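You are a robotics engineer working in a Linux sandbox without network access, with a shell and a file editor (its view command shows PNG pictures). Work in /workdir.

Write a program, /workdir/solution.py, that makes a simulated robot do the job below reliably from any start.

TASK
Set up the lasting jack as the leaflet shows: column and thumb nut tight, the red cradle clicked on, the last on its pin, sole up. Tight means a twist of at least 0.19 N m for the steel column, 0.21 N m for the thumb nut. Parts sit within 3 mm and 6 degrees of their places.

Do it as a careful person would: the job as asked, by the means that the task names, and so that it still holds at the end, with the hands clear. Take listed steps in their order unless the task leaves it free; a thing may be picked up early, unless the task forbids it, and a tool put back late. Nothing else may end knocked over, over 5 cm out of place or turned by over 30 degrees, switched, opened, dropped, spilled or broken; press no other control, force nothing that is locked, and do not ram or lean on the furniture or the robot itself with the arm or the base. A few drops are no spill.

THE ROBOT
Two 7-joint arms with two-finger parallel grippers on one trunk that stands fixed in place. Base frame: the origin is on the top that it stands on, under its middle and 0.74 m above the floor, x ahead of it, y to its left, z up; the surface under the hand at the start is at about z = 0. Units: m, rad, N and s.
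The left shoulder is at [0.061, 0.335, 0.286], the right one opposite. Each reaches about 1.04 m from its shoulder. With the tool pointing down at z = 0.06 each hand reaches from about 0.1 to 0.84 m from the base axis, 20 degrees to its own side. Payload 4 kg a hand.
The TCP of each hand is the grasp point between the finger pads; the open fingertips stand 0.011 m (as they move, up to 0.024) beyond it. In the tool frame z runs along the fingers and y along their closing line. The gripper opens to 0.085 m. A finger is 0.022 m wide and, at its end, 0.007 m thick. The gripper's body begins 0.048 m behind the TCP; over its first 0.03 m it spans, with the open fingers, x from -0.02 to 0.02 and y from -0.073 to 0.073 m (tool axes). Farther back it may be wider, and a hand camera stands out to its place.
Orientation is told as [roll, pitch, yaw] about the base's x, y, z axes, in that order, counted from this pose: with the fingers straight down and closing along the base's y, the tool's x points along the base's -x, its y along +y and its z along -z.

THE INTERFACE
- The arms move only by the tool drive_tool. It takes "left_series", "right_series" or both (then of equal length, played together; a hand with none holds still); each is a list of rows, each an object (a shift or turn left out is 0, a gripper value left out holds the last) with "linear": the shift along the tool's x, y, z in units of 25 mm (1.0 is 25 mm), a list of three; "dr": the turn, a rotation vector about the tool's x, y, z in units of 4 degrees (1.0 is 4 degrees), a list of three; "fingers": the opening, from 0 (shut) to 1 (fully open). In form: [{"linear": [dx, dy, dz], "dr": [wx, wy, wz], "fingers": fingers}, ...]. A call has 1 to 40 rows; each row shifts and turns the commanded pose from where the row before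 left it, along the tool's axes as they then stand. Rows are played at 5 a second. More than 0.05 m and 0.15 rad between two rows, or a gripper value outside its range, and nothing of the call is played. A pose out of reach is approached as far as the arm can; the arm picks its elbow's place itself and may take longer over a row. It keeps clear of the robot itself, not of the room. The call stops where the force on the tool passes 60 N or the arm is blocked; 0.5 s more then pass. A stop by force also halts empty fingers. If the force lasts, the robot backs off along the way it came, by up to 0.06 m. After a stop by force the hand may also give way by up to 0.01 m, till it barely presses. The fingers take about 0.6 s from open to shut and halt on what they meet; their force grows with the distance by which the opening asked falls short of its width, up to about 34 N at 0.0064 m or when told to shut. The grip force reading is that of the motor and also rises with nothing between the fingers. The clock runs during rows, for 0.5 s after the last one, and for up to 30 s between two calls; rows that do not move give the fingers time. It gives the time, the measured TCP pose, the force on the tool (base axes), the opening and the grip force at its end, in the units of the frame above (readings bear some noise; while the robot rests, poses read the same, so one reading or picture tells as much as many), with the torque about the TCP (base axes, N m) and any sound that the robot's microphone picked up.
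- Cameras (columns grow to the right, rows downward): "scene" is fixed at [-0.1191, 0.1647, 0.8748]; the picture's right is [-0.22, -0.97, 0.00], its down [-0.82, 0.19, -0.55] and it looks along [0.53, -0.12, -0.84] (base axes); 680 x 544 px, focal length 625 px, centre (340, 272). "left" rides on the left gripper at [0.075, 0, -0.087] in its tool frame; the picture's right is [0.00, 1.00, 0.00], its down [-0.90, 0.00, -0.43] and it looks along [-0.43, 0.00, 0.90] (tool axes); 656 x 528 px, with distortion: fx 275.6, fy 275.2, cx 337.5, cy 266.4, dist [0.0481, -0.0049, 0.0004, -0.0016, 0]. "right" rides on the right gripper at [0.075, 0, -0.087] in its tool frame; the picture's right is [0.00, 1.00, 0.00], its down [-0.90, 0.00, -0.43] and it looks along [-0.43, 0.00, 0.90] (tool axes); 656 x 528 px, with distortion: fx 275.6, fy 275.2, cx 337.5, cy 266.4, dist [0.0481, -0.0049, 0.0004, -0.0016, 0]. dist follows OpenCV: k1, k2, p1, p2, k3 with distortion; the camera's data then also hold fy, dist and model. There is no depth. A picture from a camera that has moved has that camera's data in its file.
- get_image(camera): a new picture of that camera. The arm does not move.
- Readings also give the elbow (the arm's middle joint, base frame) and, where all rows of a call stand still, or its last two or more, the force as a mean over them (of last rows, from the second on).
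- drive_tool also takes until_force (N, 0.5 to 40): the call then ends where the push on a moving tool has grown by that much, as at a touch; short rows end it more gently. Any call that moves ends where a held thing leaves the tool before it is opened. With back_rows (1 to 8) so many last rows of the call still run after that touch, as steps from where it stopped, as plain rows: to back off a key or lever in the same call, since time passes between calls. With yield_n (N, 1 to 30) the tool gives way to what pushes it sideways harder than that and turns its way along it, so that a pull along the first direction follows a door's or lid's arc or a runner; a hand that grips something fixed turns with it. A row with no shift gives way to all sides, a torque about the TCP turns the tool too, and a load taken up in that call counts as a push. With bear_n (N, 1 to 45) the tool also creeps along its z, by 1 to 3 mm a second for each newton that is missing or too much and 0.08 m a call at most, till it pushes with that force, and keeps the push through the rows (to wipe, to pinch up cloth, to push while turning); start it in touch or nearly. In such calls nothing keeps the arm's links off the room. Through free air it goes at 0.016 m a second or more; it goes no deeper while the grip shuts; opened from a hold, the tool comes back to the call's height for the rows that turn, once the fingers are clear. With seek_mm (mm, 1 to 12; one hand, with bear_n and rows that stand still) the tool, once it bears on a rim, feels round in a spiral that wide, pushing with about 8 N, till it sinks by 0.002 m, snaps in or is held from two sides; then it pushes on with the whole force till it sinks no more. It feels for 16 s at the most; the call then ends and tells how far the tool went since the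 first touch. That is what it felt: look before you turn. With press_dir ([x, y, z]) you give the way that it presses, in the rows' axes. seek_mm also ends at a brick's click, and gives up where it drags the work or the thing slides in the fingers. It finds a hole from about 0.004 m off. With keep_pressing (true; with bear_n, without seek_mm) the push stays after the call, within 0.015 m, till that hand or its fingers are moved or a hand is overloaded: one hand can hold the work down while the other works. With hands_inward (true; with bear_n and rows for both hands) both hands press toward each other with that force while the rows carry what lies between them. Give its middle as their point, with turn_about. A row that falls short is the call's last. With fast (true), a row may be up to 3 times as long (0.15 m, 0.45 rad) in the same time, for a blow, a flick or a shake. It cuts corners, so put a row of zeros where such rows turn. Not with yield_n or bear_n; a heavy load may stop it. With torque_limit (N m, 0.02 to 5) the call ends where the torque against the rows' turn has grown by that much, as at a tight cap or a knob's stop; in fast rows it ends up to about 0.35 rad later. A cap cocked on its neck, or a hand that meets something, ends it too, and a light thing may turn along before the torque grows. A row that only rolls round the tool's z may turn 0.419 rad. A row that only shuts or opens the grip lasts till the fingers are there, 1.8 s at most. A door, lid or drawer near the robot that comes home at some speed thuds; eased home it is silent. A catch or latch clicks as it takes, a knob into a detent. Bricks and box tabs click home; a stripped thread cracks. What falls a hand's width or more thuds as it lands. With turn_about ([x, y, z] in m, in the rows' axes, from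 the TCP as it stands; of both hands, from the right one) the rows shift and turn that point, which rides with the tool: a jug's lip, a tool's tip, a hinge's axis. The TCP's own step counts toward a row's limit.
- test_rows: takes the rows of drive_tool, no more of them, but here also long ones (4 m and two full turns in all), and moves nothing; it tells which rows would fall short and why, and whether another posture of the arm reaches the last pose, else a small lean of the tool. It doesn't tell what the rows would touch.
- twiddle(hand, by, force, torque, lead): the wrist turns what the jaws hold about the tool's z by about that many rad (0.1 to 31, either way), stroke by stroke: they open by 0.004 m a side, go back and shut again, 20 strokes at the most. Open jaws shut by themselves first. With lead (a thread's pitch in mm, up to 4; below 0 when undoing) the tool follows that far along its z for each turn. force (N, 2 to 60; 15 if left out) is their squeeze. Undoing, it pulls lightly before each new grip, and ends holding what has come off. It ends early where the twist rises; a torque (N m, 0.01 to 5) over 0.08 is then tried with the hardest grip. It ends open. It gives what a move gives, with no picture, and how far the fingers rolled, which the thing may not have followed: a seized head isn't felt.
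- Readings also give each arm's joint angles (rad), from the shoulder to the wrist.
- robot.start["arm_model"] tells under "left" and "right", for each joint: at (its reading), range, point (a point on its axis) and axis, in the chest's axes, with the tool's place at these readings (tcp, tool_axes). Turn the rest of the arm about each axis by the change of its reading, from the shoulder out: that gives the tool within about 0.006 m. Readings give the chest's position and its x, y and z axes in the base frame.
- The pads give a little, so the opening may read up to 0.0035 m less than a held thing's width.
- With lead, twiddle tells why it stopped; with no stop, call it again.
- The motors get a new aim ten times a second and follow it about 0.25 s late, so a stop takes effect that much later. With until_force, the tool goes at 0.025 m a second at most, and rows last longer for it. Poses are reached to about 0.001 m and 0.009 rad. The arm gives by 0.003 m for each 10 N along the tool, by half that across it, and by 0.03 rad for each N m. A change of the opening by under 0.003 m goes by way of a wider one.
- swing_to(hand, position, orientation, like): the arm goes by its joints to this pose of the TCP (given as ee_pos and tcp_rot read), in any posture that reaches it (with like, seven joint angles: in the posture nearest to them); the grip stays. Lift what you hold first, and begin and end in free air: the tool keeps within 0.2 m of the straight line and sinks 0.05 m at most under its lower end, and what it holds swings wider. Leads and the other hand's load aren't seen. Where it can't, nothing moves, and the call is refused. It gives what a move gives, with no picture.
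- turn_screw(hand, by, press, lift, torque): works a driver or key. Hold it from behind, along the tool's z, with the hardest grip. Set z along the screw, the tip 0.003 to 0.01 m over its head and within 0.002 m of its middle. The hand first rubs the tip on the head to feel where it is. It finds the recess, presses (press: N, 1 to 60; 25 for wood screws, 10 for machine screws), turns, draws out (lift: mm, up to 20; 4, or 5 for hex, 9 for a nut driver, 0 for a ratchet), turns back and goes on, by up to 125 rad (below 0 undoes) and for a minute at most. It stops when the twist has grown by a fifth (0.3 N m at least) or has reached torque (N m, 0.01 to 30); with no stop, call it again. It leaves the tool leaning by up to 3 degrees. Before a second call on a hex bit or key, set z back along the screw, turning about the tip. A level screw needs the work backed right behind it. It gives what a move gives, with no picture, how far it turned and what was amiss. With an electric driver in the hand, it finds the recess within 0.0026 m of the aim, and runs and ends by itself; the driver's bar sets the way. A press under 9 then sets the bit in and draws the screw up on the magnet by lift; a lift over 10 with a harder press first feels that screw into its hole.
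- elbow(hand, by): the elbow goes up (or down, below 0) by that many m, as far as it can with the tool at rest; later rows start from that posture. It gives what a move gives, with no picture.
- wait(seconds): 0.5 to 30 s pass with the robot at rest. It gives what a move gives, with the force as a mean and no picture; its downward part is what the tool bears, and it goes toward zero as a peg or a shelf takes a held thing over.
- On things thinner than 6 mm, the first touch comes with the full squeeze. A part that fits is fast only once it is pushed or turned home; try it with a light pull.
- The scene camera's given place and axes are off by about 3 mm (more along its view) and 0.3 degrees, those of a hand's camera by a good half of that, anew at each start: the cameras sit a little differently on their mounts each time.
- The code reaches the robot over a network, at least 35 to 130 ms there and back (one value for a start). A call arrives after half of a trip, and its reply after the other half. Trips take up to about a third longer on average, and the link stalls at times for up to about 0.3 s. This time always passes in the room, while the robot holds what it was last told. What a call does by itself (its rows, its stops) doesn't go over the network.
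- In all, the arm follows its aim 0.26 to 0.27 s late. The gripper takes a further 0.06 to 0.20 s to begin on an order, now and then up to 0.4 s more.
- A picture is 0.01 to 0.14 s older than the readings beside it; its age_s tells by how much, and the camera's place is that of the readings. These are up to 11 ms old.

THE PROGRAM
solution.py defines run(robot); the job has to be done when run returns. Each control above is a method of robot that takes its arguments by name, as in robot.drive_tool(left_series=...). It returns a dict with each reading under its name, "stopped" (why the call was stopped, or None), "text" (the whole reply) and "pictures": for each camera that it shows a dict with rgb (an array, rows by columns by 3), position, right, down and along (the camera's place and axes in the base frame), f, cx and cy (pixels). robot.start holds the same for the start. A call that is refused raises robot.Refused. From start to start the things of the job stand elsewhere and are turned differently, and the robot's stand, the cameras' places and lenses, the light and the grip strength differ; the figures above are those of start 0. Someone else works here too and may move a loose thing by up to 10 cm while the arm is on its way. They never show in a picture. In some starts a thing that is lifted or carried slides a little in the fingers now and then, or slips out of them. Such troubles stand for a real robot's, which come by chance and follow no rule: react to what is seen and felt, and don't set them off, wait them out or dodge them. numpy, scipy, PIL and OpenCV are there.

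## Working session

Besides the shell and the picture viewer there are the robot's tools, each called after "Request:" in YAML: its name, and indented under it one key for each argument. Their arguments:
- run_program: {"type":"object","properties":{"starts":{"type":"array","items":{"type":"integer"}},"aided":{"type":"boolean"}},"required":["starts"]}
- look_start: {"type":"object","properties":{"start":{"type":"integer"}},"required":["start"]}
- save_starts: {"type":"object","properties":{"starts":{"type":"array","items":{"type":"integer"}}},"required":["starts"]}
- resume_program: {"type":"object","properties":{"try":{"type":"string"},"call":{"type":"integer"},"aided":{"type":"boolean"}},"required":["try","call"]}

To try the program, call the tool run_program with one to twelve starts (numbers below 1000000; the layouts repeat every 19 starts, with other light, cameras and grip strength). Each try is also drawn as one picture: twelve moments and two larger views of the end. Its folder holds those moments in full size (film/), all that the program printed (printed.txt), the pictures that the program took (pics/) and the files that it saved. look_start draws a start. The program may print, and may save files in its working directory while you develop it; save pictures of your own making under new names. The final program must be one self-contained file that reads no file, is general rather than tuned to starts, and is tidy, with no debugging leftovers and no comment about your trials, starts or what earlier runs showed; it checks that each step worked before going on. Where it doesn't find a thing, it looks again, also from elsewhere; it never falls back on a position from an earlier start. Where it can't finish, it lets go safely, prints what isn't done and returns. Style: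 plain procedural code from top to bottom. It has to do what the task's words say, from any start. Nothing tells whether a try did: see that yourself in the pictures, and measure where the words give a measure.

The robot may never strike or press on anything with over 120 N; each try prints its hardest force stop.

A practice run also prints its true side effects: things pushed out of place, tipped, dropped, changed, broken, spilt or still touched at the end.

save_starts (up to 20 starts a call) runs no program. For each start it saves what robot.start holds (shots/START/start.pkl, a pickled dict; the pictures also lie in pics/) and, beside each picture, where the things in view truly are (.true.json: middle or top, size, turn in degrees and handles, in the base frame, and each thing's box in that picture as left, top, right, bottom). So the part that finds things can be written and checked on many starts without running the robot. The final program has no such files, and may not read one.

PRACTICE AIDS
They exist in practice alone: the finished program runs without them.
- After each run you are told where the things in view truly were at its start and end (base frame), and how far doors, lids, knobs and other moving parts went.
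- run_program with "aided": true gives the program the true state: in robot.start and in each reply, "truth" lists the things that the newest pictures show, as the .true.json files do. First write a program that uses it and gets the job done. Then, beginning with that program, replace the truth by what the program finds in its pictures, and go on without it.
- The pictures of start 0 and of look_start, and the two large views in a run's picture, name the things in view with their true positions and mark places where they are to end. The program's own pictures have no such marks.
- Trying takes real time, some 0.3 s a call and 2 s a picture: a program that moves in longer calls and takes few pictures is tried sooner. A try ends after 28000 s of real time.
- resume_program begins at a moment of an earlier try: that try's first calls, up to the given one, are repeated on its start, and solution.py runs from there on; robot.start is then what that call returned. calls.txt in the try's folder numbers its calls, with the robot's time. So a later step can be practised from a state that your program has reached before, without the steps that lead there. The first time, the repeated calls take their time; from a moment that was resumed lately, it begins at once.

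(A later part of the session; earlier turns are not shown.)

View /workdir/runs/040_start114/film.png

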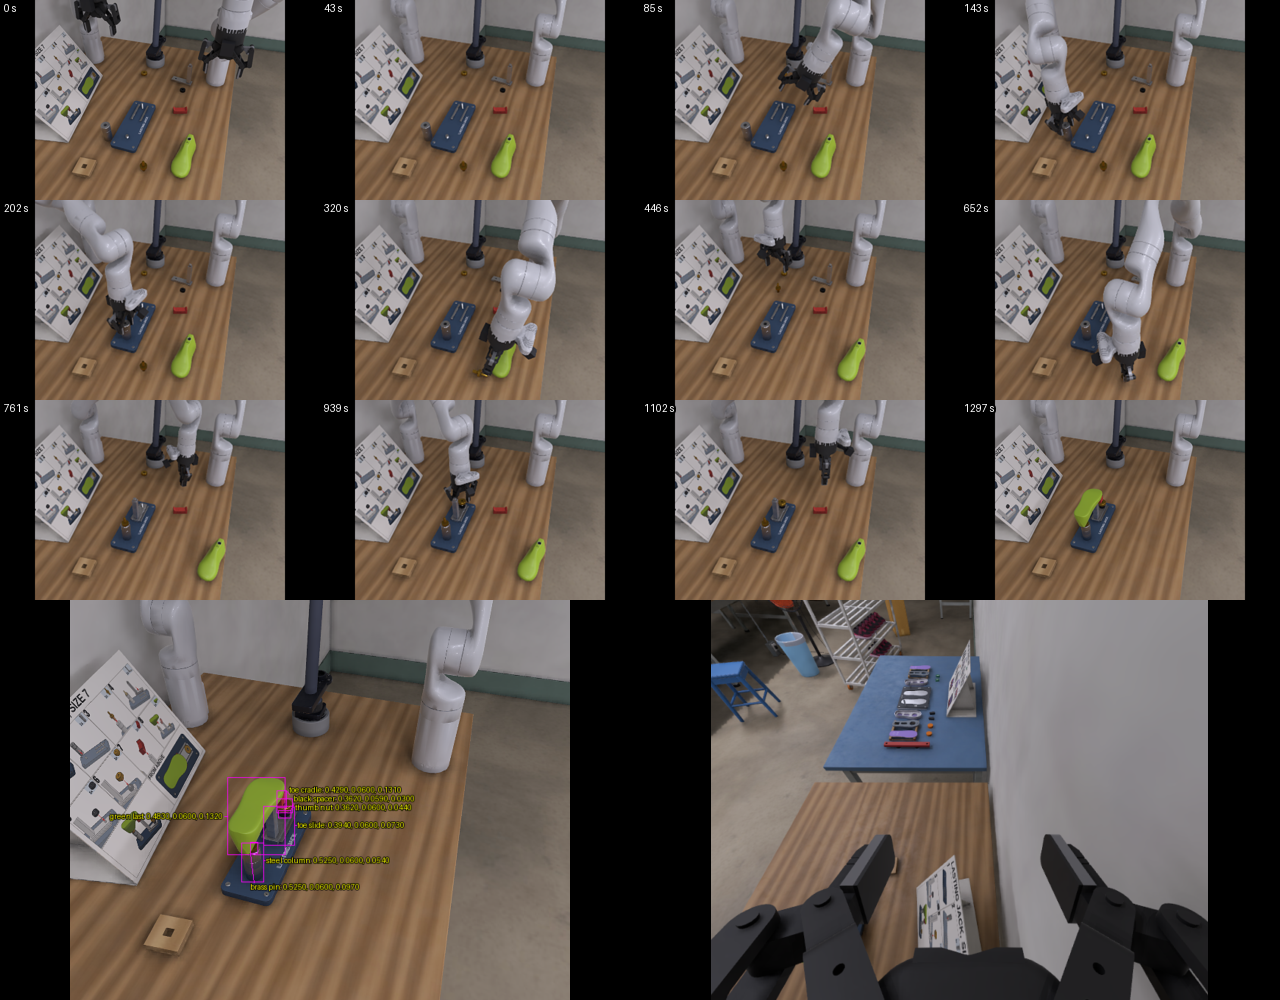

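Request:
run_program:
  starts: [117,118,119,120,121,122,123,124,125,126,127,128]

```text
start 117: the program ran to its end; ended at 873 s after 466 calls; force stops 0; side effects: none; picture: runs/041_start117/film.png
truly, at the start (base frame, m): brass pin middle [0.376, 0.313, 0.026], turned 63.0 degrees; toe slide middle [0.22, -0.21, 0.057], turned -23.0 degrees; black spacer middle [0.426, -0.335, 0.005], turned -105.0 degrees; green last middle [0.252, 0.272, 0.033], turned 157.0 degrees; steel column middle [0.378, 0.059, 0.038], turned -141.0 degrees; thumb nut middle [0.373, -0.062, 0.009], turned 156.0 degrees; toe cradle middle [0.373, -0.145, 0.011], turned 171.0 degrees; leaflet middle [0.586, 0.032, 0.133], turned -89.0 degrees; pin holder middle [0.38, 0.23, 0.008], turned -85.0 degrees
truly, at the end (base frame, m): brass pin middle [0.29, 0.075, 0.097], turned 17.0 degrees; toe slide middle [0.29, -0.058, 0.073], turned -90.0 degrees; black spacer middle [0.29, -0.089, 0.03], turned -60.0 degrees; green last middle [0.291, 0.033, 0.132], turned 0.0 degrees; steel column middle [0.29, 0.075, 0.054], turned -124.0 degrees; thumb nut middle [0.29, -0.088, 0.044], turned 76.0 degrees; toe cradle middle [0.29, -0.023, 0.131], turned -90.0 degrees
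Setback: the last slipped out of the fingers.
The jack is set up.

start 118: the program ran to its end; ended at 835 s after 435 calls; force stops 0; side effects: none; picture: runs/041_start118/film.png
truly, at the start (base frame, m): brass pin middle [0.078, 0.082, 0.026], turned 119.0 degrees; toe slide middle [0.269, -0.095, 0.057], turned 0.0 degrees; black spacer middle [0.359, -0.276, 0.005], turned -64.0 degrees; green last middle [0.264, 0.462, 0.033], turned 0.0 degrees; steel column middle [0.264, 0.2, 0.038], turned 78.0 degrees; thumb nut middle [0.156, 0.045, 0.009], turned -87.0 degrees; toe cradle middle [0.393, -0.15, 0.011], turned 133.0 degrees; leaflet middle [0.561, 0.001, 0.133], turned -93.0 degrees; pin holder middle [0.33, 0.28, 0.008], turned -85.0 degrees
truly, at the end (base frame, m): brass pin middle [0.24, 0.125, 0.097], turned 103.0 degrees; toe slide middle [0.24, -0.006, 0.073], turned -90.0 degrees; black spacer middle [0.24, -0.039, 0.03], turned 27.0 degrees; green last middle [0.241, 0.083, 0.132], turned 0.0 degrees; steel column middle [0.24, 0.125, 0.054], turned 79.0 degrees; thumb nut middle [0.24, -0.038, 0.044], turned -139.0 degrees; toe cradle middle [0.24, 0.029, 0.131], turned 90.0 degrees
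The jack is set up.

start 119: the program ran to its end; ended at 837 s after 427 calls; force stops 0; side effects: none; picture: runs/041_start119/film.png
truly, at the start (base frame, m): brass pin middle [0.177, 0.21, 0.026], turned 99.0 degrees; toe slide middle [0.194, -0.056, 0.057], turned -176.0 degrees; black spacer middle [0.383, -0.18, 0.005], turned 99.0 degrees; green last middle [0.178, 0.326, 0.033], turned 0.0 degrees; steel column middle [0.355, 0.04, 0.038], turned -77.0 degrees; thumb nut middle [0.25, -0.239, 0.009], turned 52.0 degrees; toe cradle middle [0.306, -0.149, 0.011], turned -152.0 degrees; leaflet middle [0.548, -0.039, 0.133], turned -90.0 degrees; pin holder middle [0.33, 0.33, 0.008], turned -85.0 degrees
truly, at the end (base frame, m): brass pin middle [0.24, 0.175, 0.097], turned 84.0 degrees; toe slide middle [0.24, 0.043, 0.073], turned -90.0 degrees; black spacer middle [0.24, 0.013, 0.03], turned 98.0 degrees; green last middle [0.241, 0.133, 0.132], turned 0.0 degrees; steel column middle [0.24, 0.175, 0.054], turned -62.0 degrees; thumb nut middle [0.24, 0.012, 0.044], turned 60.0 degrees; toe cradle middle [0.241, 0.078, 0.131], turned -90.0 degrees
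The jack is set up.

start 120: the program ran to its end; ended at 822 s after 412 calls; force stops 0; side effects: none; picture: runs/041_start120/film.png
truly, at the start (base frame, m): brass pin middle [0.231, 0.12, 0.026], turned 23.0 degrees; toe slide middle [0.36, 0.006, 0.057], turned 78.0 degrees; black spacer middle [0.114, -0.188, 0.005], turned -74.0 degrees; green last middle [0.392, 0.505, 0.033], turned -144.0 degrees; steel column middle [0.375, 0.196, 0.038], turned 147.0 degrees; thumb nut middle [0.2, 0.026, 0.009], turned 148.0 degrees; toe cradle middle [0.294, -0.129, 0.011], turned 109.0 degrees; leaflet middle [0.58, 0.174, 0.133], turned -85.0 degrees; pin holder middle [0.38, 0.33, 0.008], turned -85.0 degrees
truly, at the end (base frame, m): brass pin middle [0.29, 0.175, 0.097], turned 23.0 degrees; toe slide middle [0.29, 0.043, 0.073], turned -90.0 degrees; black spacer middle [0.29, 0.012, 0.03], turned -74.0 degrees; green last middle [0.291, 0.133, 0.132], turned 0.0 degrees; steel column middle [0.29, 0.175, 0.054], turned 150.0 degrees; thumb nut middle [0.29, 0.012, 0.044], turned 112.0 degrees; toe cradle middle [0.29, 0.078, 0.131], turned 90.0 degrees
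The jack is set up.

start 121: the program ran to its end; ended at 812 s after 388 calls; force stops 0; side effects: none; picture: runs/041_start121/film.png
truly, at the start (base frame, m): brass pin middle [0.729, -0.17, 0.026], turned 163.0 degrees; toe slide middle [0.223, 0.012, 0.057], turned 5.0 degrees; black spacer middle [0.199, -0.092, 0.005], turned 57.0 degrees; green last middle [0.608, 0.185, 0.033], turned -84.0 degrees; steel column middle [0.432, 0.196, 0.038], turned -84.0 degrees; thumb nut middle [0.166, 0.198, 0.009], turned 177.0 degrees; toe cradle middle [0.427, -0.116, 0.011], turned -51.0 degrees; leaflet middle [0.471, -0.274, 0.133], turned 175.0 degrees; pin holder middle [0.68, -0.03, 0.008], turned -175.0 degrees
truly, at the end (base frame, m): brass pin middle [0.525, 0.06, 0.097], turned -167.0 degrees; toe slide middle [0.394, 0.06, 0.073], turned 180.0 degrees; black spacer middle [0.362, 0.06, 0.03], turned 87.0 degrees; green last middle [0.483, 0.059, 0.132], turned -90.0 degrees; steel column middle [0.525, 0.06, 0.054], turned -100.0 degrees; thumb nut middle [0.362, 0.06, 0.044], turned 124.0 degrees; toe cradle middle [0.429, 0.06, 0.131], turned 0.0 degrees
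The jack is set up.

start 122: the program ran to its end; ended at 840 s after 431 calls; force stops 0; side effects: none; picture: runs/041_start122/film.png
truly, at the start (base frame, m): brass pin middle [0.387, 0.106, 0.026], turned 146.0 degrees; toe slide middle [0.284, -0.163, 0.057], turned 145.0 degrees; black spacer middle [0.342, -0.264, 0.005], turned 25.0 degrees; green last middle [0.507, 0.38, 0.033], turned -22.0 degrees; steel column middle [0.39, 0.217, 0.038], turned -8.0 degrees; thumb nut middle [0.376, -0.179, 0.009], turned -113.0 degrees; toe cradle middle [0.253, -0.061, 0.011], turned -82.0 degrees; pin holder middle [0.38, 0.33, 0.008], turned -85.0 degrees; leaflet middle [0.594, -0.012, 0.133], turned -72.0 degrees
truly, at the end (base frame, m): brass pin middle [0.29, 0.175, 0.097], turned 146.0 degrees; toe slide middle [0.29, 0.043, 0.073], turned -90.0 degrees; black spacer middle [0.289, 0.012, 0.03], turned -5.0 degrees; green last middle [0.291, 0.133, 0.132], turned -1.0 degrees; steel column middle [0.29, 0.175, 0.054], turned -7.0 degrees; thumb nut middle [0.29, 0.012, 0.044], turned -150.0 degrees; toe cradle middle [0.29, 0.078, 0.131], turned -90.0 degrees
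The jack is set up.

start 123: the program ran to its end; ended at 802 s after 420 calls; force stops 0; side effects: none; picture: runs/041_start123/film.png
truly, at the start (base frame, m): brass pin middle [0.431, 0.16, 0.026], turned 28.0 degrees; toe slide middle [0.45, 0.077, 0.057], turned -158.0 degrees; black spacer middle [0.219, -0.003, 0.005], turned -60.0 degrees; green last middle [0.321, 0.636, 0.033], turned 173.0 degrees; steel column middle [0.365, 0.259, 0.038], turned 51.0 degrees; thumb nut middle [0.383, -0.16, 0.009], turned -161.0 degrees; toe cradle middle [0.162, -0.24, 0.011], turned -92.0 degrees; leaflet middle [0.639, 0.198, 0.133], turned -96.0 degrees; pin holder middle [0.38, 0.43, 0.008], turned -85.0 degrees
truly, at the end (base frame, m): brass pin middle [0.29, 0.275, 0.097], turned 42.0 degrees; toe slide middle [0.291, 0.144, 0.073], turned -90.0 degrees; black spacer middle [0.29, 0.112, 0.03], turned -105.0 degrees; green last middle [0.29, 0.233, 0.132], turned 0.0 degrees; steel column middle [0.29, 0.275, 0.054], turned 51.0 degrees; thumb nut middle [0.29, 0.112, 0.044], turned -152.0 degrees; toe cradle middle [0.291, 0.179, 0.131], turned -90.0 degrees
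The jack is set up.

start 124: the program ran to its end; ended at 790 s after 407 calls; force stops 0; side effects: none; picture: runs/041_start124/film.png
truly, at the start (base frame, m): brass pin middle [0.131, 0.258, 0.026], turned 157.0 degrees; toe slide middle [0.302, -0.124, 0.057], turned 129.0 degrees; black spacer middle [0.093, 0.038, 0.005], turned 110.0 degrees; green last middle [0.291, 0.502, 0.033], turned 7.0 degrees; steel column middle [0.118, 0.133, 0.038], turned -23.0 degrees; thumb nut middle [0.165, -0.099, 0.009], turned 74.0 degrees; toe cradle middle [0.249, -0.234, 0.011], turned -102.0 degrees; leaflet middle [0.526, -0.024, 0.133], turned -90.0 degrees; pin holder middle [0.28, 0.33, 0.008], turned -85.0 degrees
truly, at the end (base frame, m): brass pin middle [0.19, 0.175, 0.097], turned -160.0 degrees; toe slide middle [0.19, 0.043, 0.073], turned -90.0 degrees; black spacer middle [0.191, 0.012, 0.03], turned -25.0 degrees; green last middle [0.19, 0.133, 0.132], turned -2.0 degrees; steel column middle [0.19, 0.175, 0.054], turned -38.0 degrees; thumb nut middle [0.19, 0.012, 0.044], turned 83.0 degrees; toe cradle middle [0.19, 0.078, 0.131], turned -90.0 degrees
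The jack is set up.

start 125: the program ran to its end; ended at 893 s after 450 calls; force stops 0; side effects: none; picture: runs/041_start125/film.png
truly, at the start (base frame, m): brass pin middle [0.387, 0.04, 0.026], turned 156.0 degrees; toe slide middle [0.09, -0.221, 0.057], turned -140.0 degrees; black spacer middle [0.12, 0.022, 0.005], turned -105.0 degrees; green last middle [0.372, 0.476, 0.033], turned 157.0 degrees; steel column middle [0.257, 0.303, 0.038], turned 40.0 degrees; thumb nut middle [0.345, -0.173, 0.009], turned 165.0 degrees; toe cradle middle [0.291, -0.323, 0.011], turned 53.0 degrees; leaflet middle [0.622, 0.19, 0.133], turned -96.0 degrees; pin holder middle [0.38, 0.33, 0.008], turned -85.0 degrees
truly, at the end (base frame, m): brass pin middle [0.29, 0.175, 0.097], turned 171.0 degrees; toe slide middle [0.29, 0.044, 0.073], turned -90.0 degrees; green last middle [0.291, 0.133, 0.132], turned 0.0 degrees; steel column middle [0.29, 0.175, 0.054], turned 42.0 degrees; thumb nut middle [0.29, 0.012, 0.044], turned -172.0 degrees; toe cradle middle [0.29, 0.079, 0.131], turned 90.0 degrees
The jack is set up.

start 126: the program ran to its end; ended at 798 s after 404 calls; force stops 0; side effects: none; picture: runs/041_start126/film.png
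truly, at the start (base frame, m): brass pin middle [0.195, 0.14, 0.026], turned 19.0 degrees; toe slide middle [0.172, 0.015, 0.057], turned -38.0 degrees; black spacer middle [0.394, -0.15, 0.005], turned -119.0 degrees; green last middle [0.224, 0.336, 0.033], turned 127.0 degrees; steel column middle [0.358, 0.186, 0.038], turned 84.0 degrees; thumb nut middle [0.32, -0.143, 0.009], turned 131.0 degrees; toe cradle middle [0.249, -0.092, 0.011], turned 95.0 degrees; pin holder middle [0.38, 0.33, 0.008], turned -85.0 degrees; leaflet middle [0.617, 0.056, 0.133], turned -99.0 degrees
truly, at the end (base frame, m): brass pin middle [0.29, 0.175, 0.097], turned 5.0 degrees; toe slide middle [0.29, 0.044, 0.073], turned -90.0 degrees; black spacer middle [0.29, 0.013, 0.03], turned -134.0 degrees; green last middle [0.29, 0.133, 0.132], turned 0.0 degrees; steel column middle [0.29, 0.175, 0.054], turned 85.0 degrees; thumb nut middle [0.29, 0.012, 0.044], turned 126.0 degrees; toe cradle middle [0.29, 0.079, 0.131], turned 90.0 degrees
The jack is set up.

start 127: the program ran to its end; ended at 940 s after 488 calls; force stops 0; side effects: none; picture: runs/041_start127/film.png
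truly, at the start (base frame, m): brass pin middle [0.753, 0.006, 0.026], turned 78.0 degrees; toe slide middle [0.21, 0.243, 0.057], turned 19.0 degrees; black spacer middle [0.419, 0.184, 0.005], turned 48.0 degrees; green last middle [0.876, 0.007, 0.033], turned 130.0 degrees; steel column middle [0.519, 0.164, 0.038], turned -49.0 degrees; thumb nut middle [0.348, -0.079, 0.009], turned -131.0 degrees; toe cradle middle [0.201, -0.008, 0.011], turned 162.0 degrees; leaflet middle [0.463, -0.286, 0.133], turned 175.0 degrees; pin holder middle [0.68, -0.03, 0.008], turned -175.0 degrees
truly, at the end (base frame, m): brass pin middle [0.525, 0.06, 0.097], turned -147.0 degrees; toe slide middle [0.394, 0.06, 0.073], turned 180.0 degrees; black spacer middle [0.363, 0.06, 0.03], turned 0.0 degrees; green last middle [0.483, 0.06, 0.132], turned -91.0 degrees; steel column middle [0.525, 0.06, 0.054], turned -61.0 degrees; thumb nut middle [0.362, 0.06, 0.044], turned -140.0 degrees; toe cradle middle [0.429, 0.06, 0.131], turned -179.0 degrees
Setback: the pin did not lie as expected.
Setback: the pin did not lie as expected.
Setback: the pin did not lie as expected.
Setback: the fingers closed to 0 mm, which is not the spacer.
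The jack is set up.

start 128: the program ran to its end; ended at 973 s after 472 calls; force stops 0; side effects: none; picture: runs/041_start128/film.png
truly, at the start (base frame, m): brass pin middle [0.233, 0.047, 0.026], turned 12.0 degrees; toe slide middle [0.252, -0.47, 0.057], turned -83.0 degrees; black spacer middle [0.309, -0.057, 0.005], turned -169.0 degrees; green last middle [-0.004, 0.17, 0.033], turned -168.0 degrees; steel column middle [0.211, 0.125, 0.038], turned -60.0 degrees; thumb nut middle [0.199, -0.154, 0.009], turned 140.0 degrees; toe cradle middle [0.082, -0.193, 0.011], turned -160.0 degrees; leaflet middle [0.479, 0.066, 0.133], turned -98.0 degrees; pin holder middle [0.23, 0.23, 0.008], turned -85.0 degrees
truly, at the end (base frame, m): brass pin middle [0.14, 0.075, 0.097], turned 27.0 degrees; toe slide middle [0.14, -0.057, 0.073], turned -90.0 degrees; black spacer middle [0.141, -0.088, 0.03], turned -140.0 degrees; green last middle [0.141, 0.033, 0.132], turned 0.0 degrees; steel column middle [0.14, 0.075, 0.054], turned -61.0 degrees; thumb nut middle [0.14, -0.088, 0.044], turned 145.0 degrees; toe cradle middle [0.14, -0.022, 0.131], turned -90.0 degrees
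Setback: the last did not lie as expected.
The jack is set up.
```

```bash
cd /workdir && ls runs/041_start125/pics | grep png | tail -14 | tr '\n' ' '; echo; ls runs/041_start127/pics | grep png | tr '\n' ' '; python3 - <<'E'
import glob,cv2,numpy as np
fs=sorted(glob.glob('/workdir/runs/041_start125/pics/*.png'))[-12:]
ims=[]
for f in fs:
    im=cv2.resize(cv2.imread(f),(492,396)); cv2.putText(im,f.split('/')[-1],(5,18),0,0.6,(0,255,255),2); ims.append(im)
cv2.imwrite('/tmp/a.png',np.vstack([np.hstack(ims[i:i+4]) for i in (0,4,8)]))
E
```

```text
391_left.png 402_left.png 411_left.png 416_right.png 430_left.png 434_left.png 448_right.png 450_left.png 459_left.png 461_right.png 471_right.png 479_left.png 496_right.png 500_right.png 
000_left.png 000_right.png 000_scene.png 009_scene.png 015_right.png 018_right.png 022_right.png 026_right.png 031_left.png 035_left.png 038_left.png 042_left.png 048_left.png 054_left.png 057_left.png 065_right.png 069_right.png 075_right.png 079_right.png 091_right.png 151_right.png 156_right.png 162_right.png 166_right.png 169_right.png 176_right.png 179_right.png 183_right.png 189_right.png 193_right.png 197_right.png 209_right.png 213_left.png 225_right.png 230_right.png 235_right.png 248_right.png 255_left.png 269_right.png 273_right.png 289_right.png 293_right.png 297_right.png 310_right.png 321_right.png 324_right.png 335_right.png 447_right.png 450_right.png 462_right.png 471_right.png 474_right.png 491_left.png 493_right.png 504_right.png 506_left.png 514_left.png 522_right.png 536_left.png 539_left.png 
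```

View /tmp/a.png

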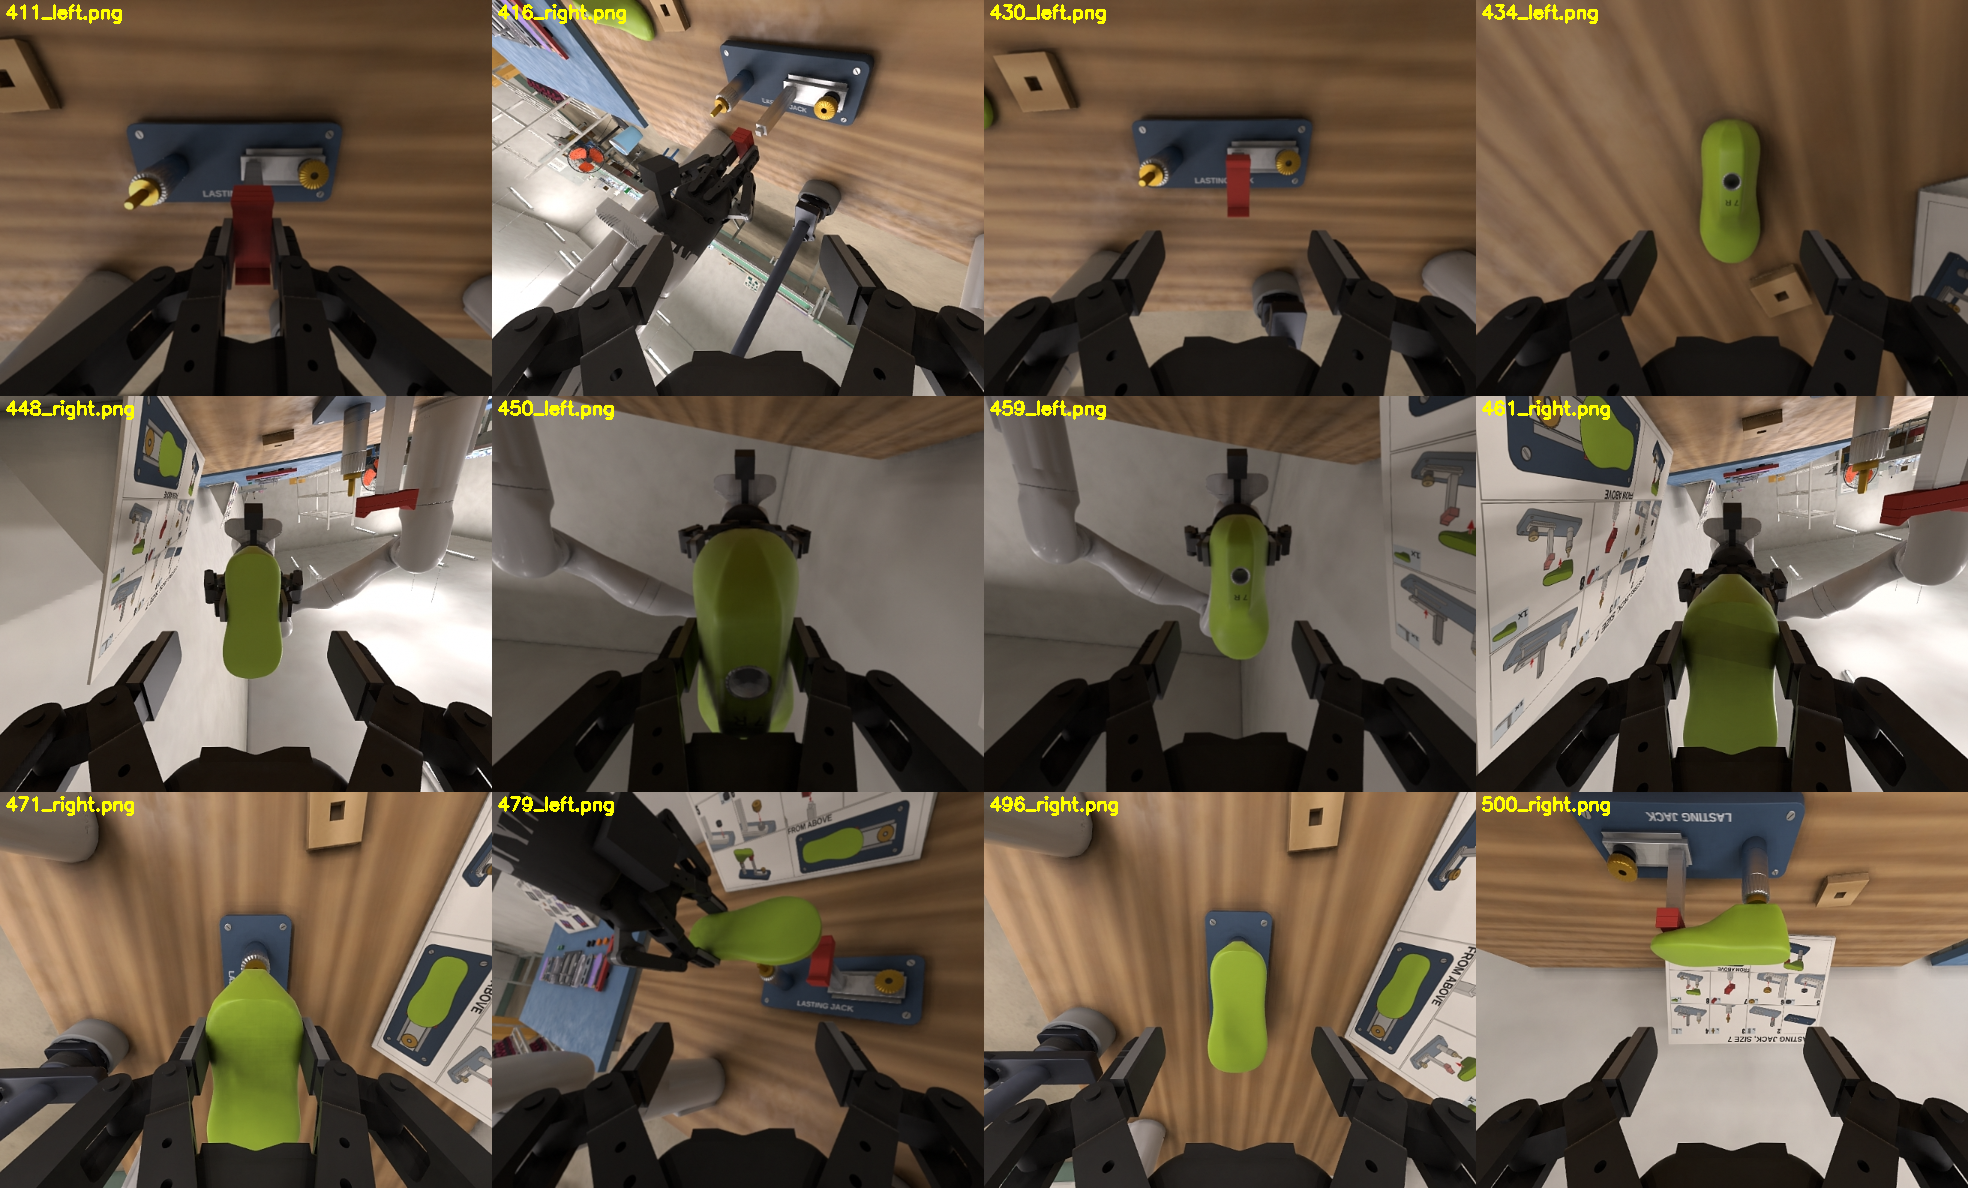

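View /workdir/runs/041_start127/film.png

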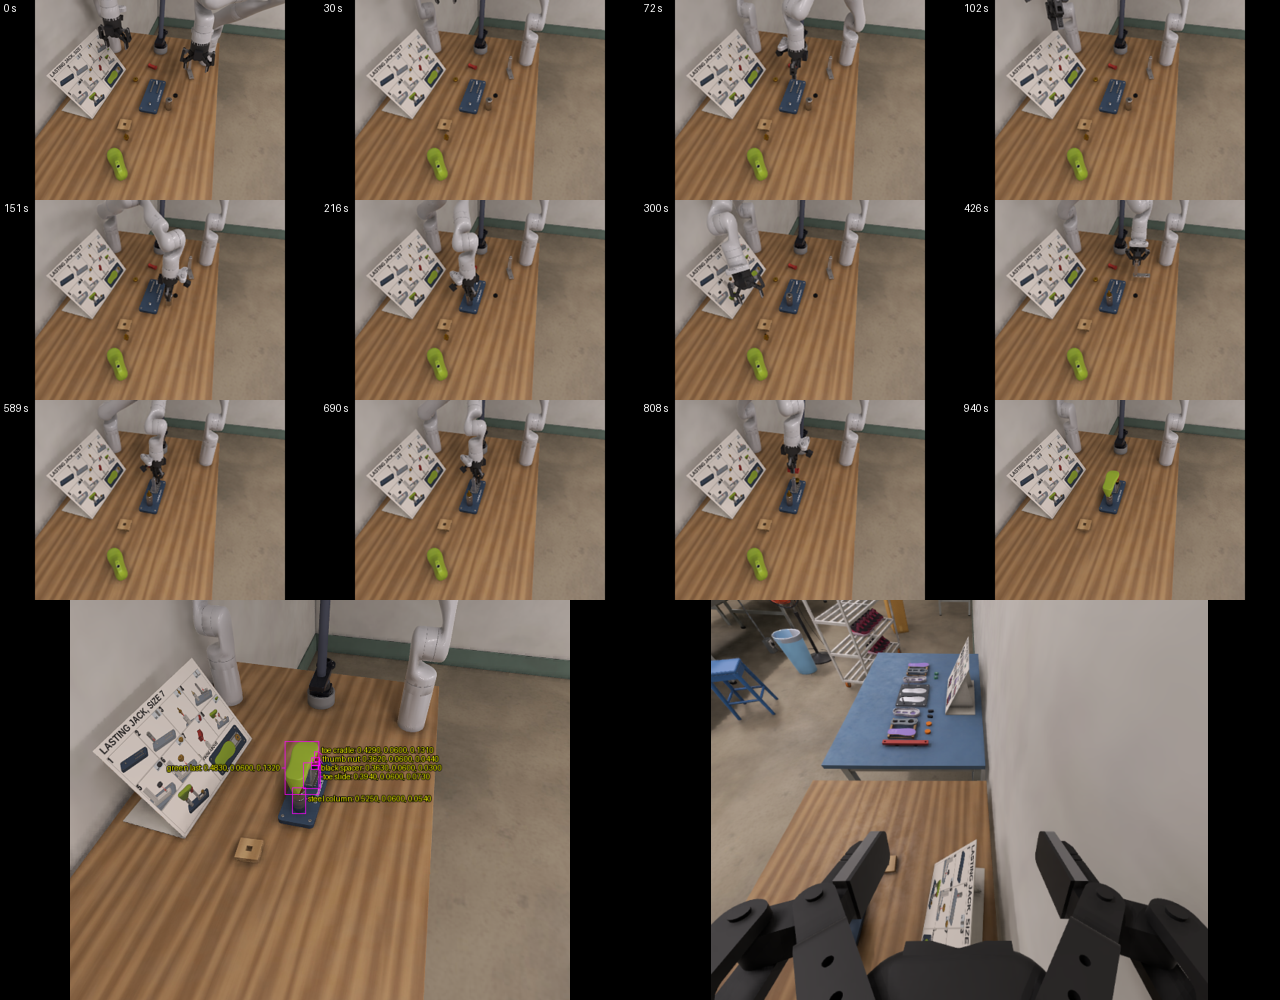

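```bash
cd /workdir && python3 - <<'E'
import glob,cv2,numpy as np
ims=[]
im=cv2.imread('runs/041_start125/pics/500_right.png')[30:150,130:279]
im=cv2.resize(im,(492,396),interpolation=cv2.INTER_CUBIC); cv2.putText(im,'125: 500_right zoom',(5,18),0,0.6,(0,255,255),2); ims.append(im)
for n in '156_right 162_right 166_right 169_right 176_right 183_right 193_right 197_right 273_right 289_right 297_right'.split():
    im=cv2.resize(cv2.imread(f'runs/041_start127/pics/{n}.png'),(492,396)); cv2.putText(im,'127: '+n,(5,18),0,0.6,(0,255,255),2); ims.append(im)
cv2.imwrite('/tmp/a.png',np.vstack([np.hstack(ims[i:i+4]) for i in (0,4,8)]))
E
md5sum solution.py runs/040_start105/solution.py runs/041_start128/solution.py; grep -c slipped runs/04[01]_*/printed.txt | grep -v ':0'; grep -l "did not lie\|closed to" runs/04[01]_*/printed.txt
```

```text
774e255f4b873e0c15ccc10fb2317774  solution.py
774e255f4b873e0c15ccc10fb2317774  runs/040_start105/solution.py
774e255f4b873e0c15ccc10fb2317774  runs/041_start128/solution.py
runs/040_start112/printed.txt:2
runs/040_start114/printed.txt:5
runs/041_start117/printed.txt:1
runs/040_start109/printed.txt
runs/040_start114/printed.txt
runs/040_start116/printed.txt
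runs/041_start127/printed.txt
runs/041_start128/printed.txt
```

View /tmp/a.png

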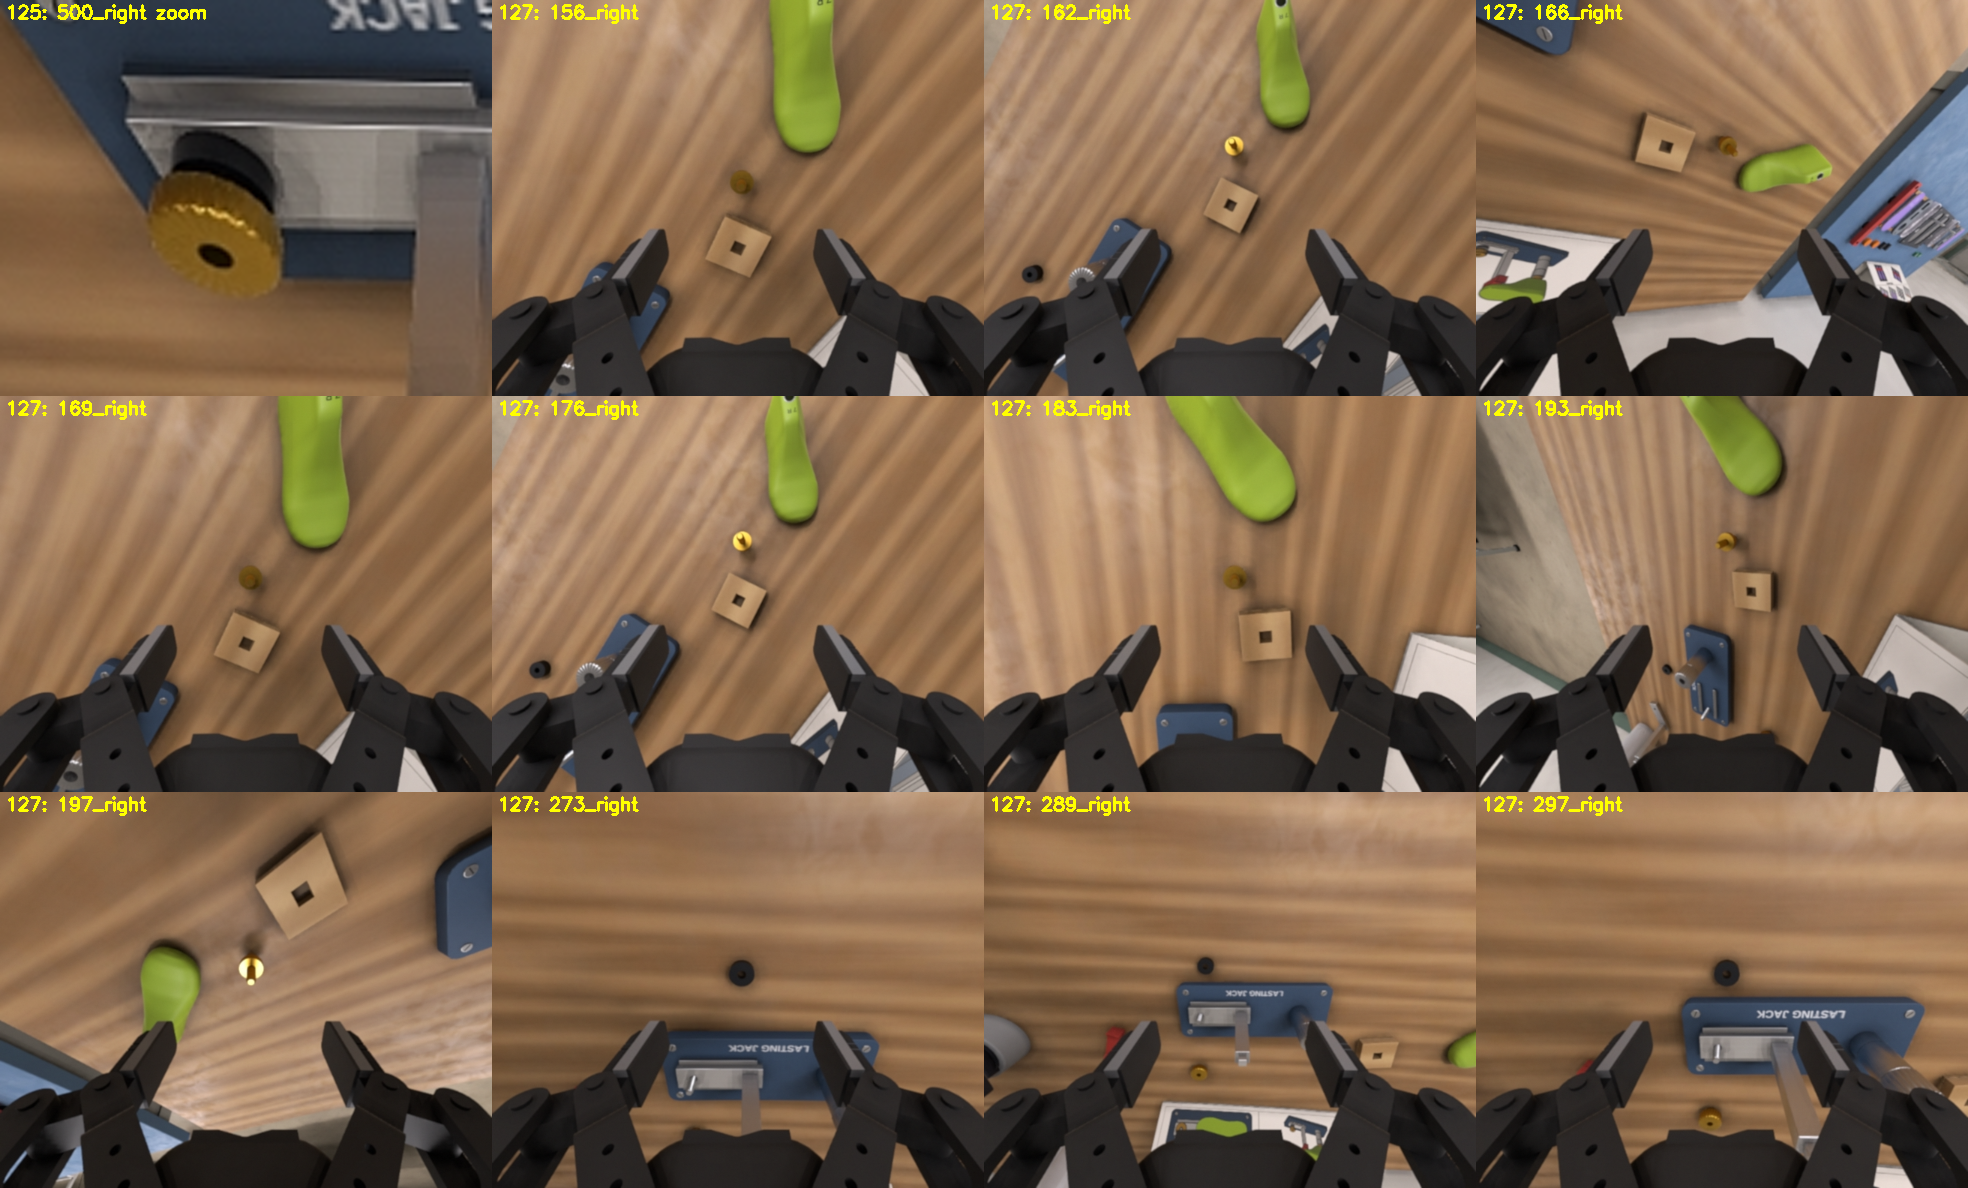

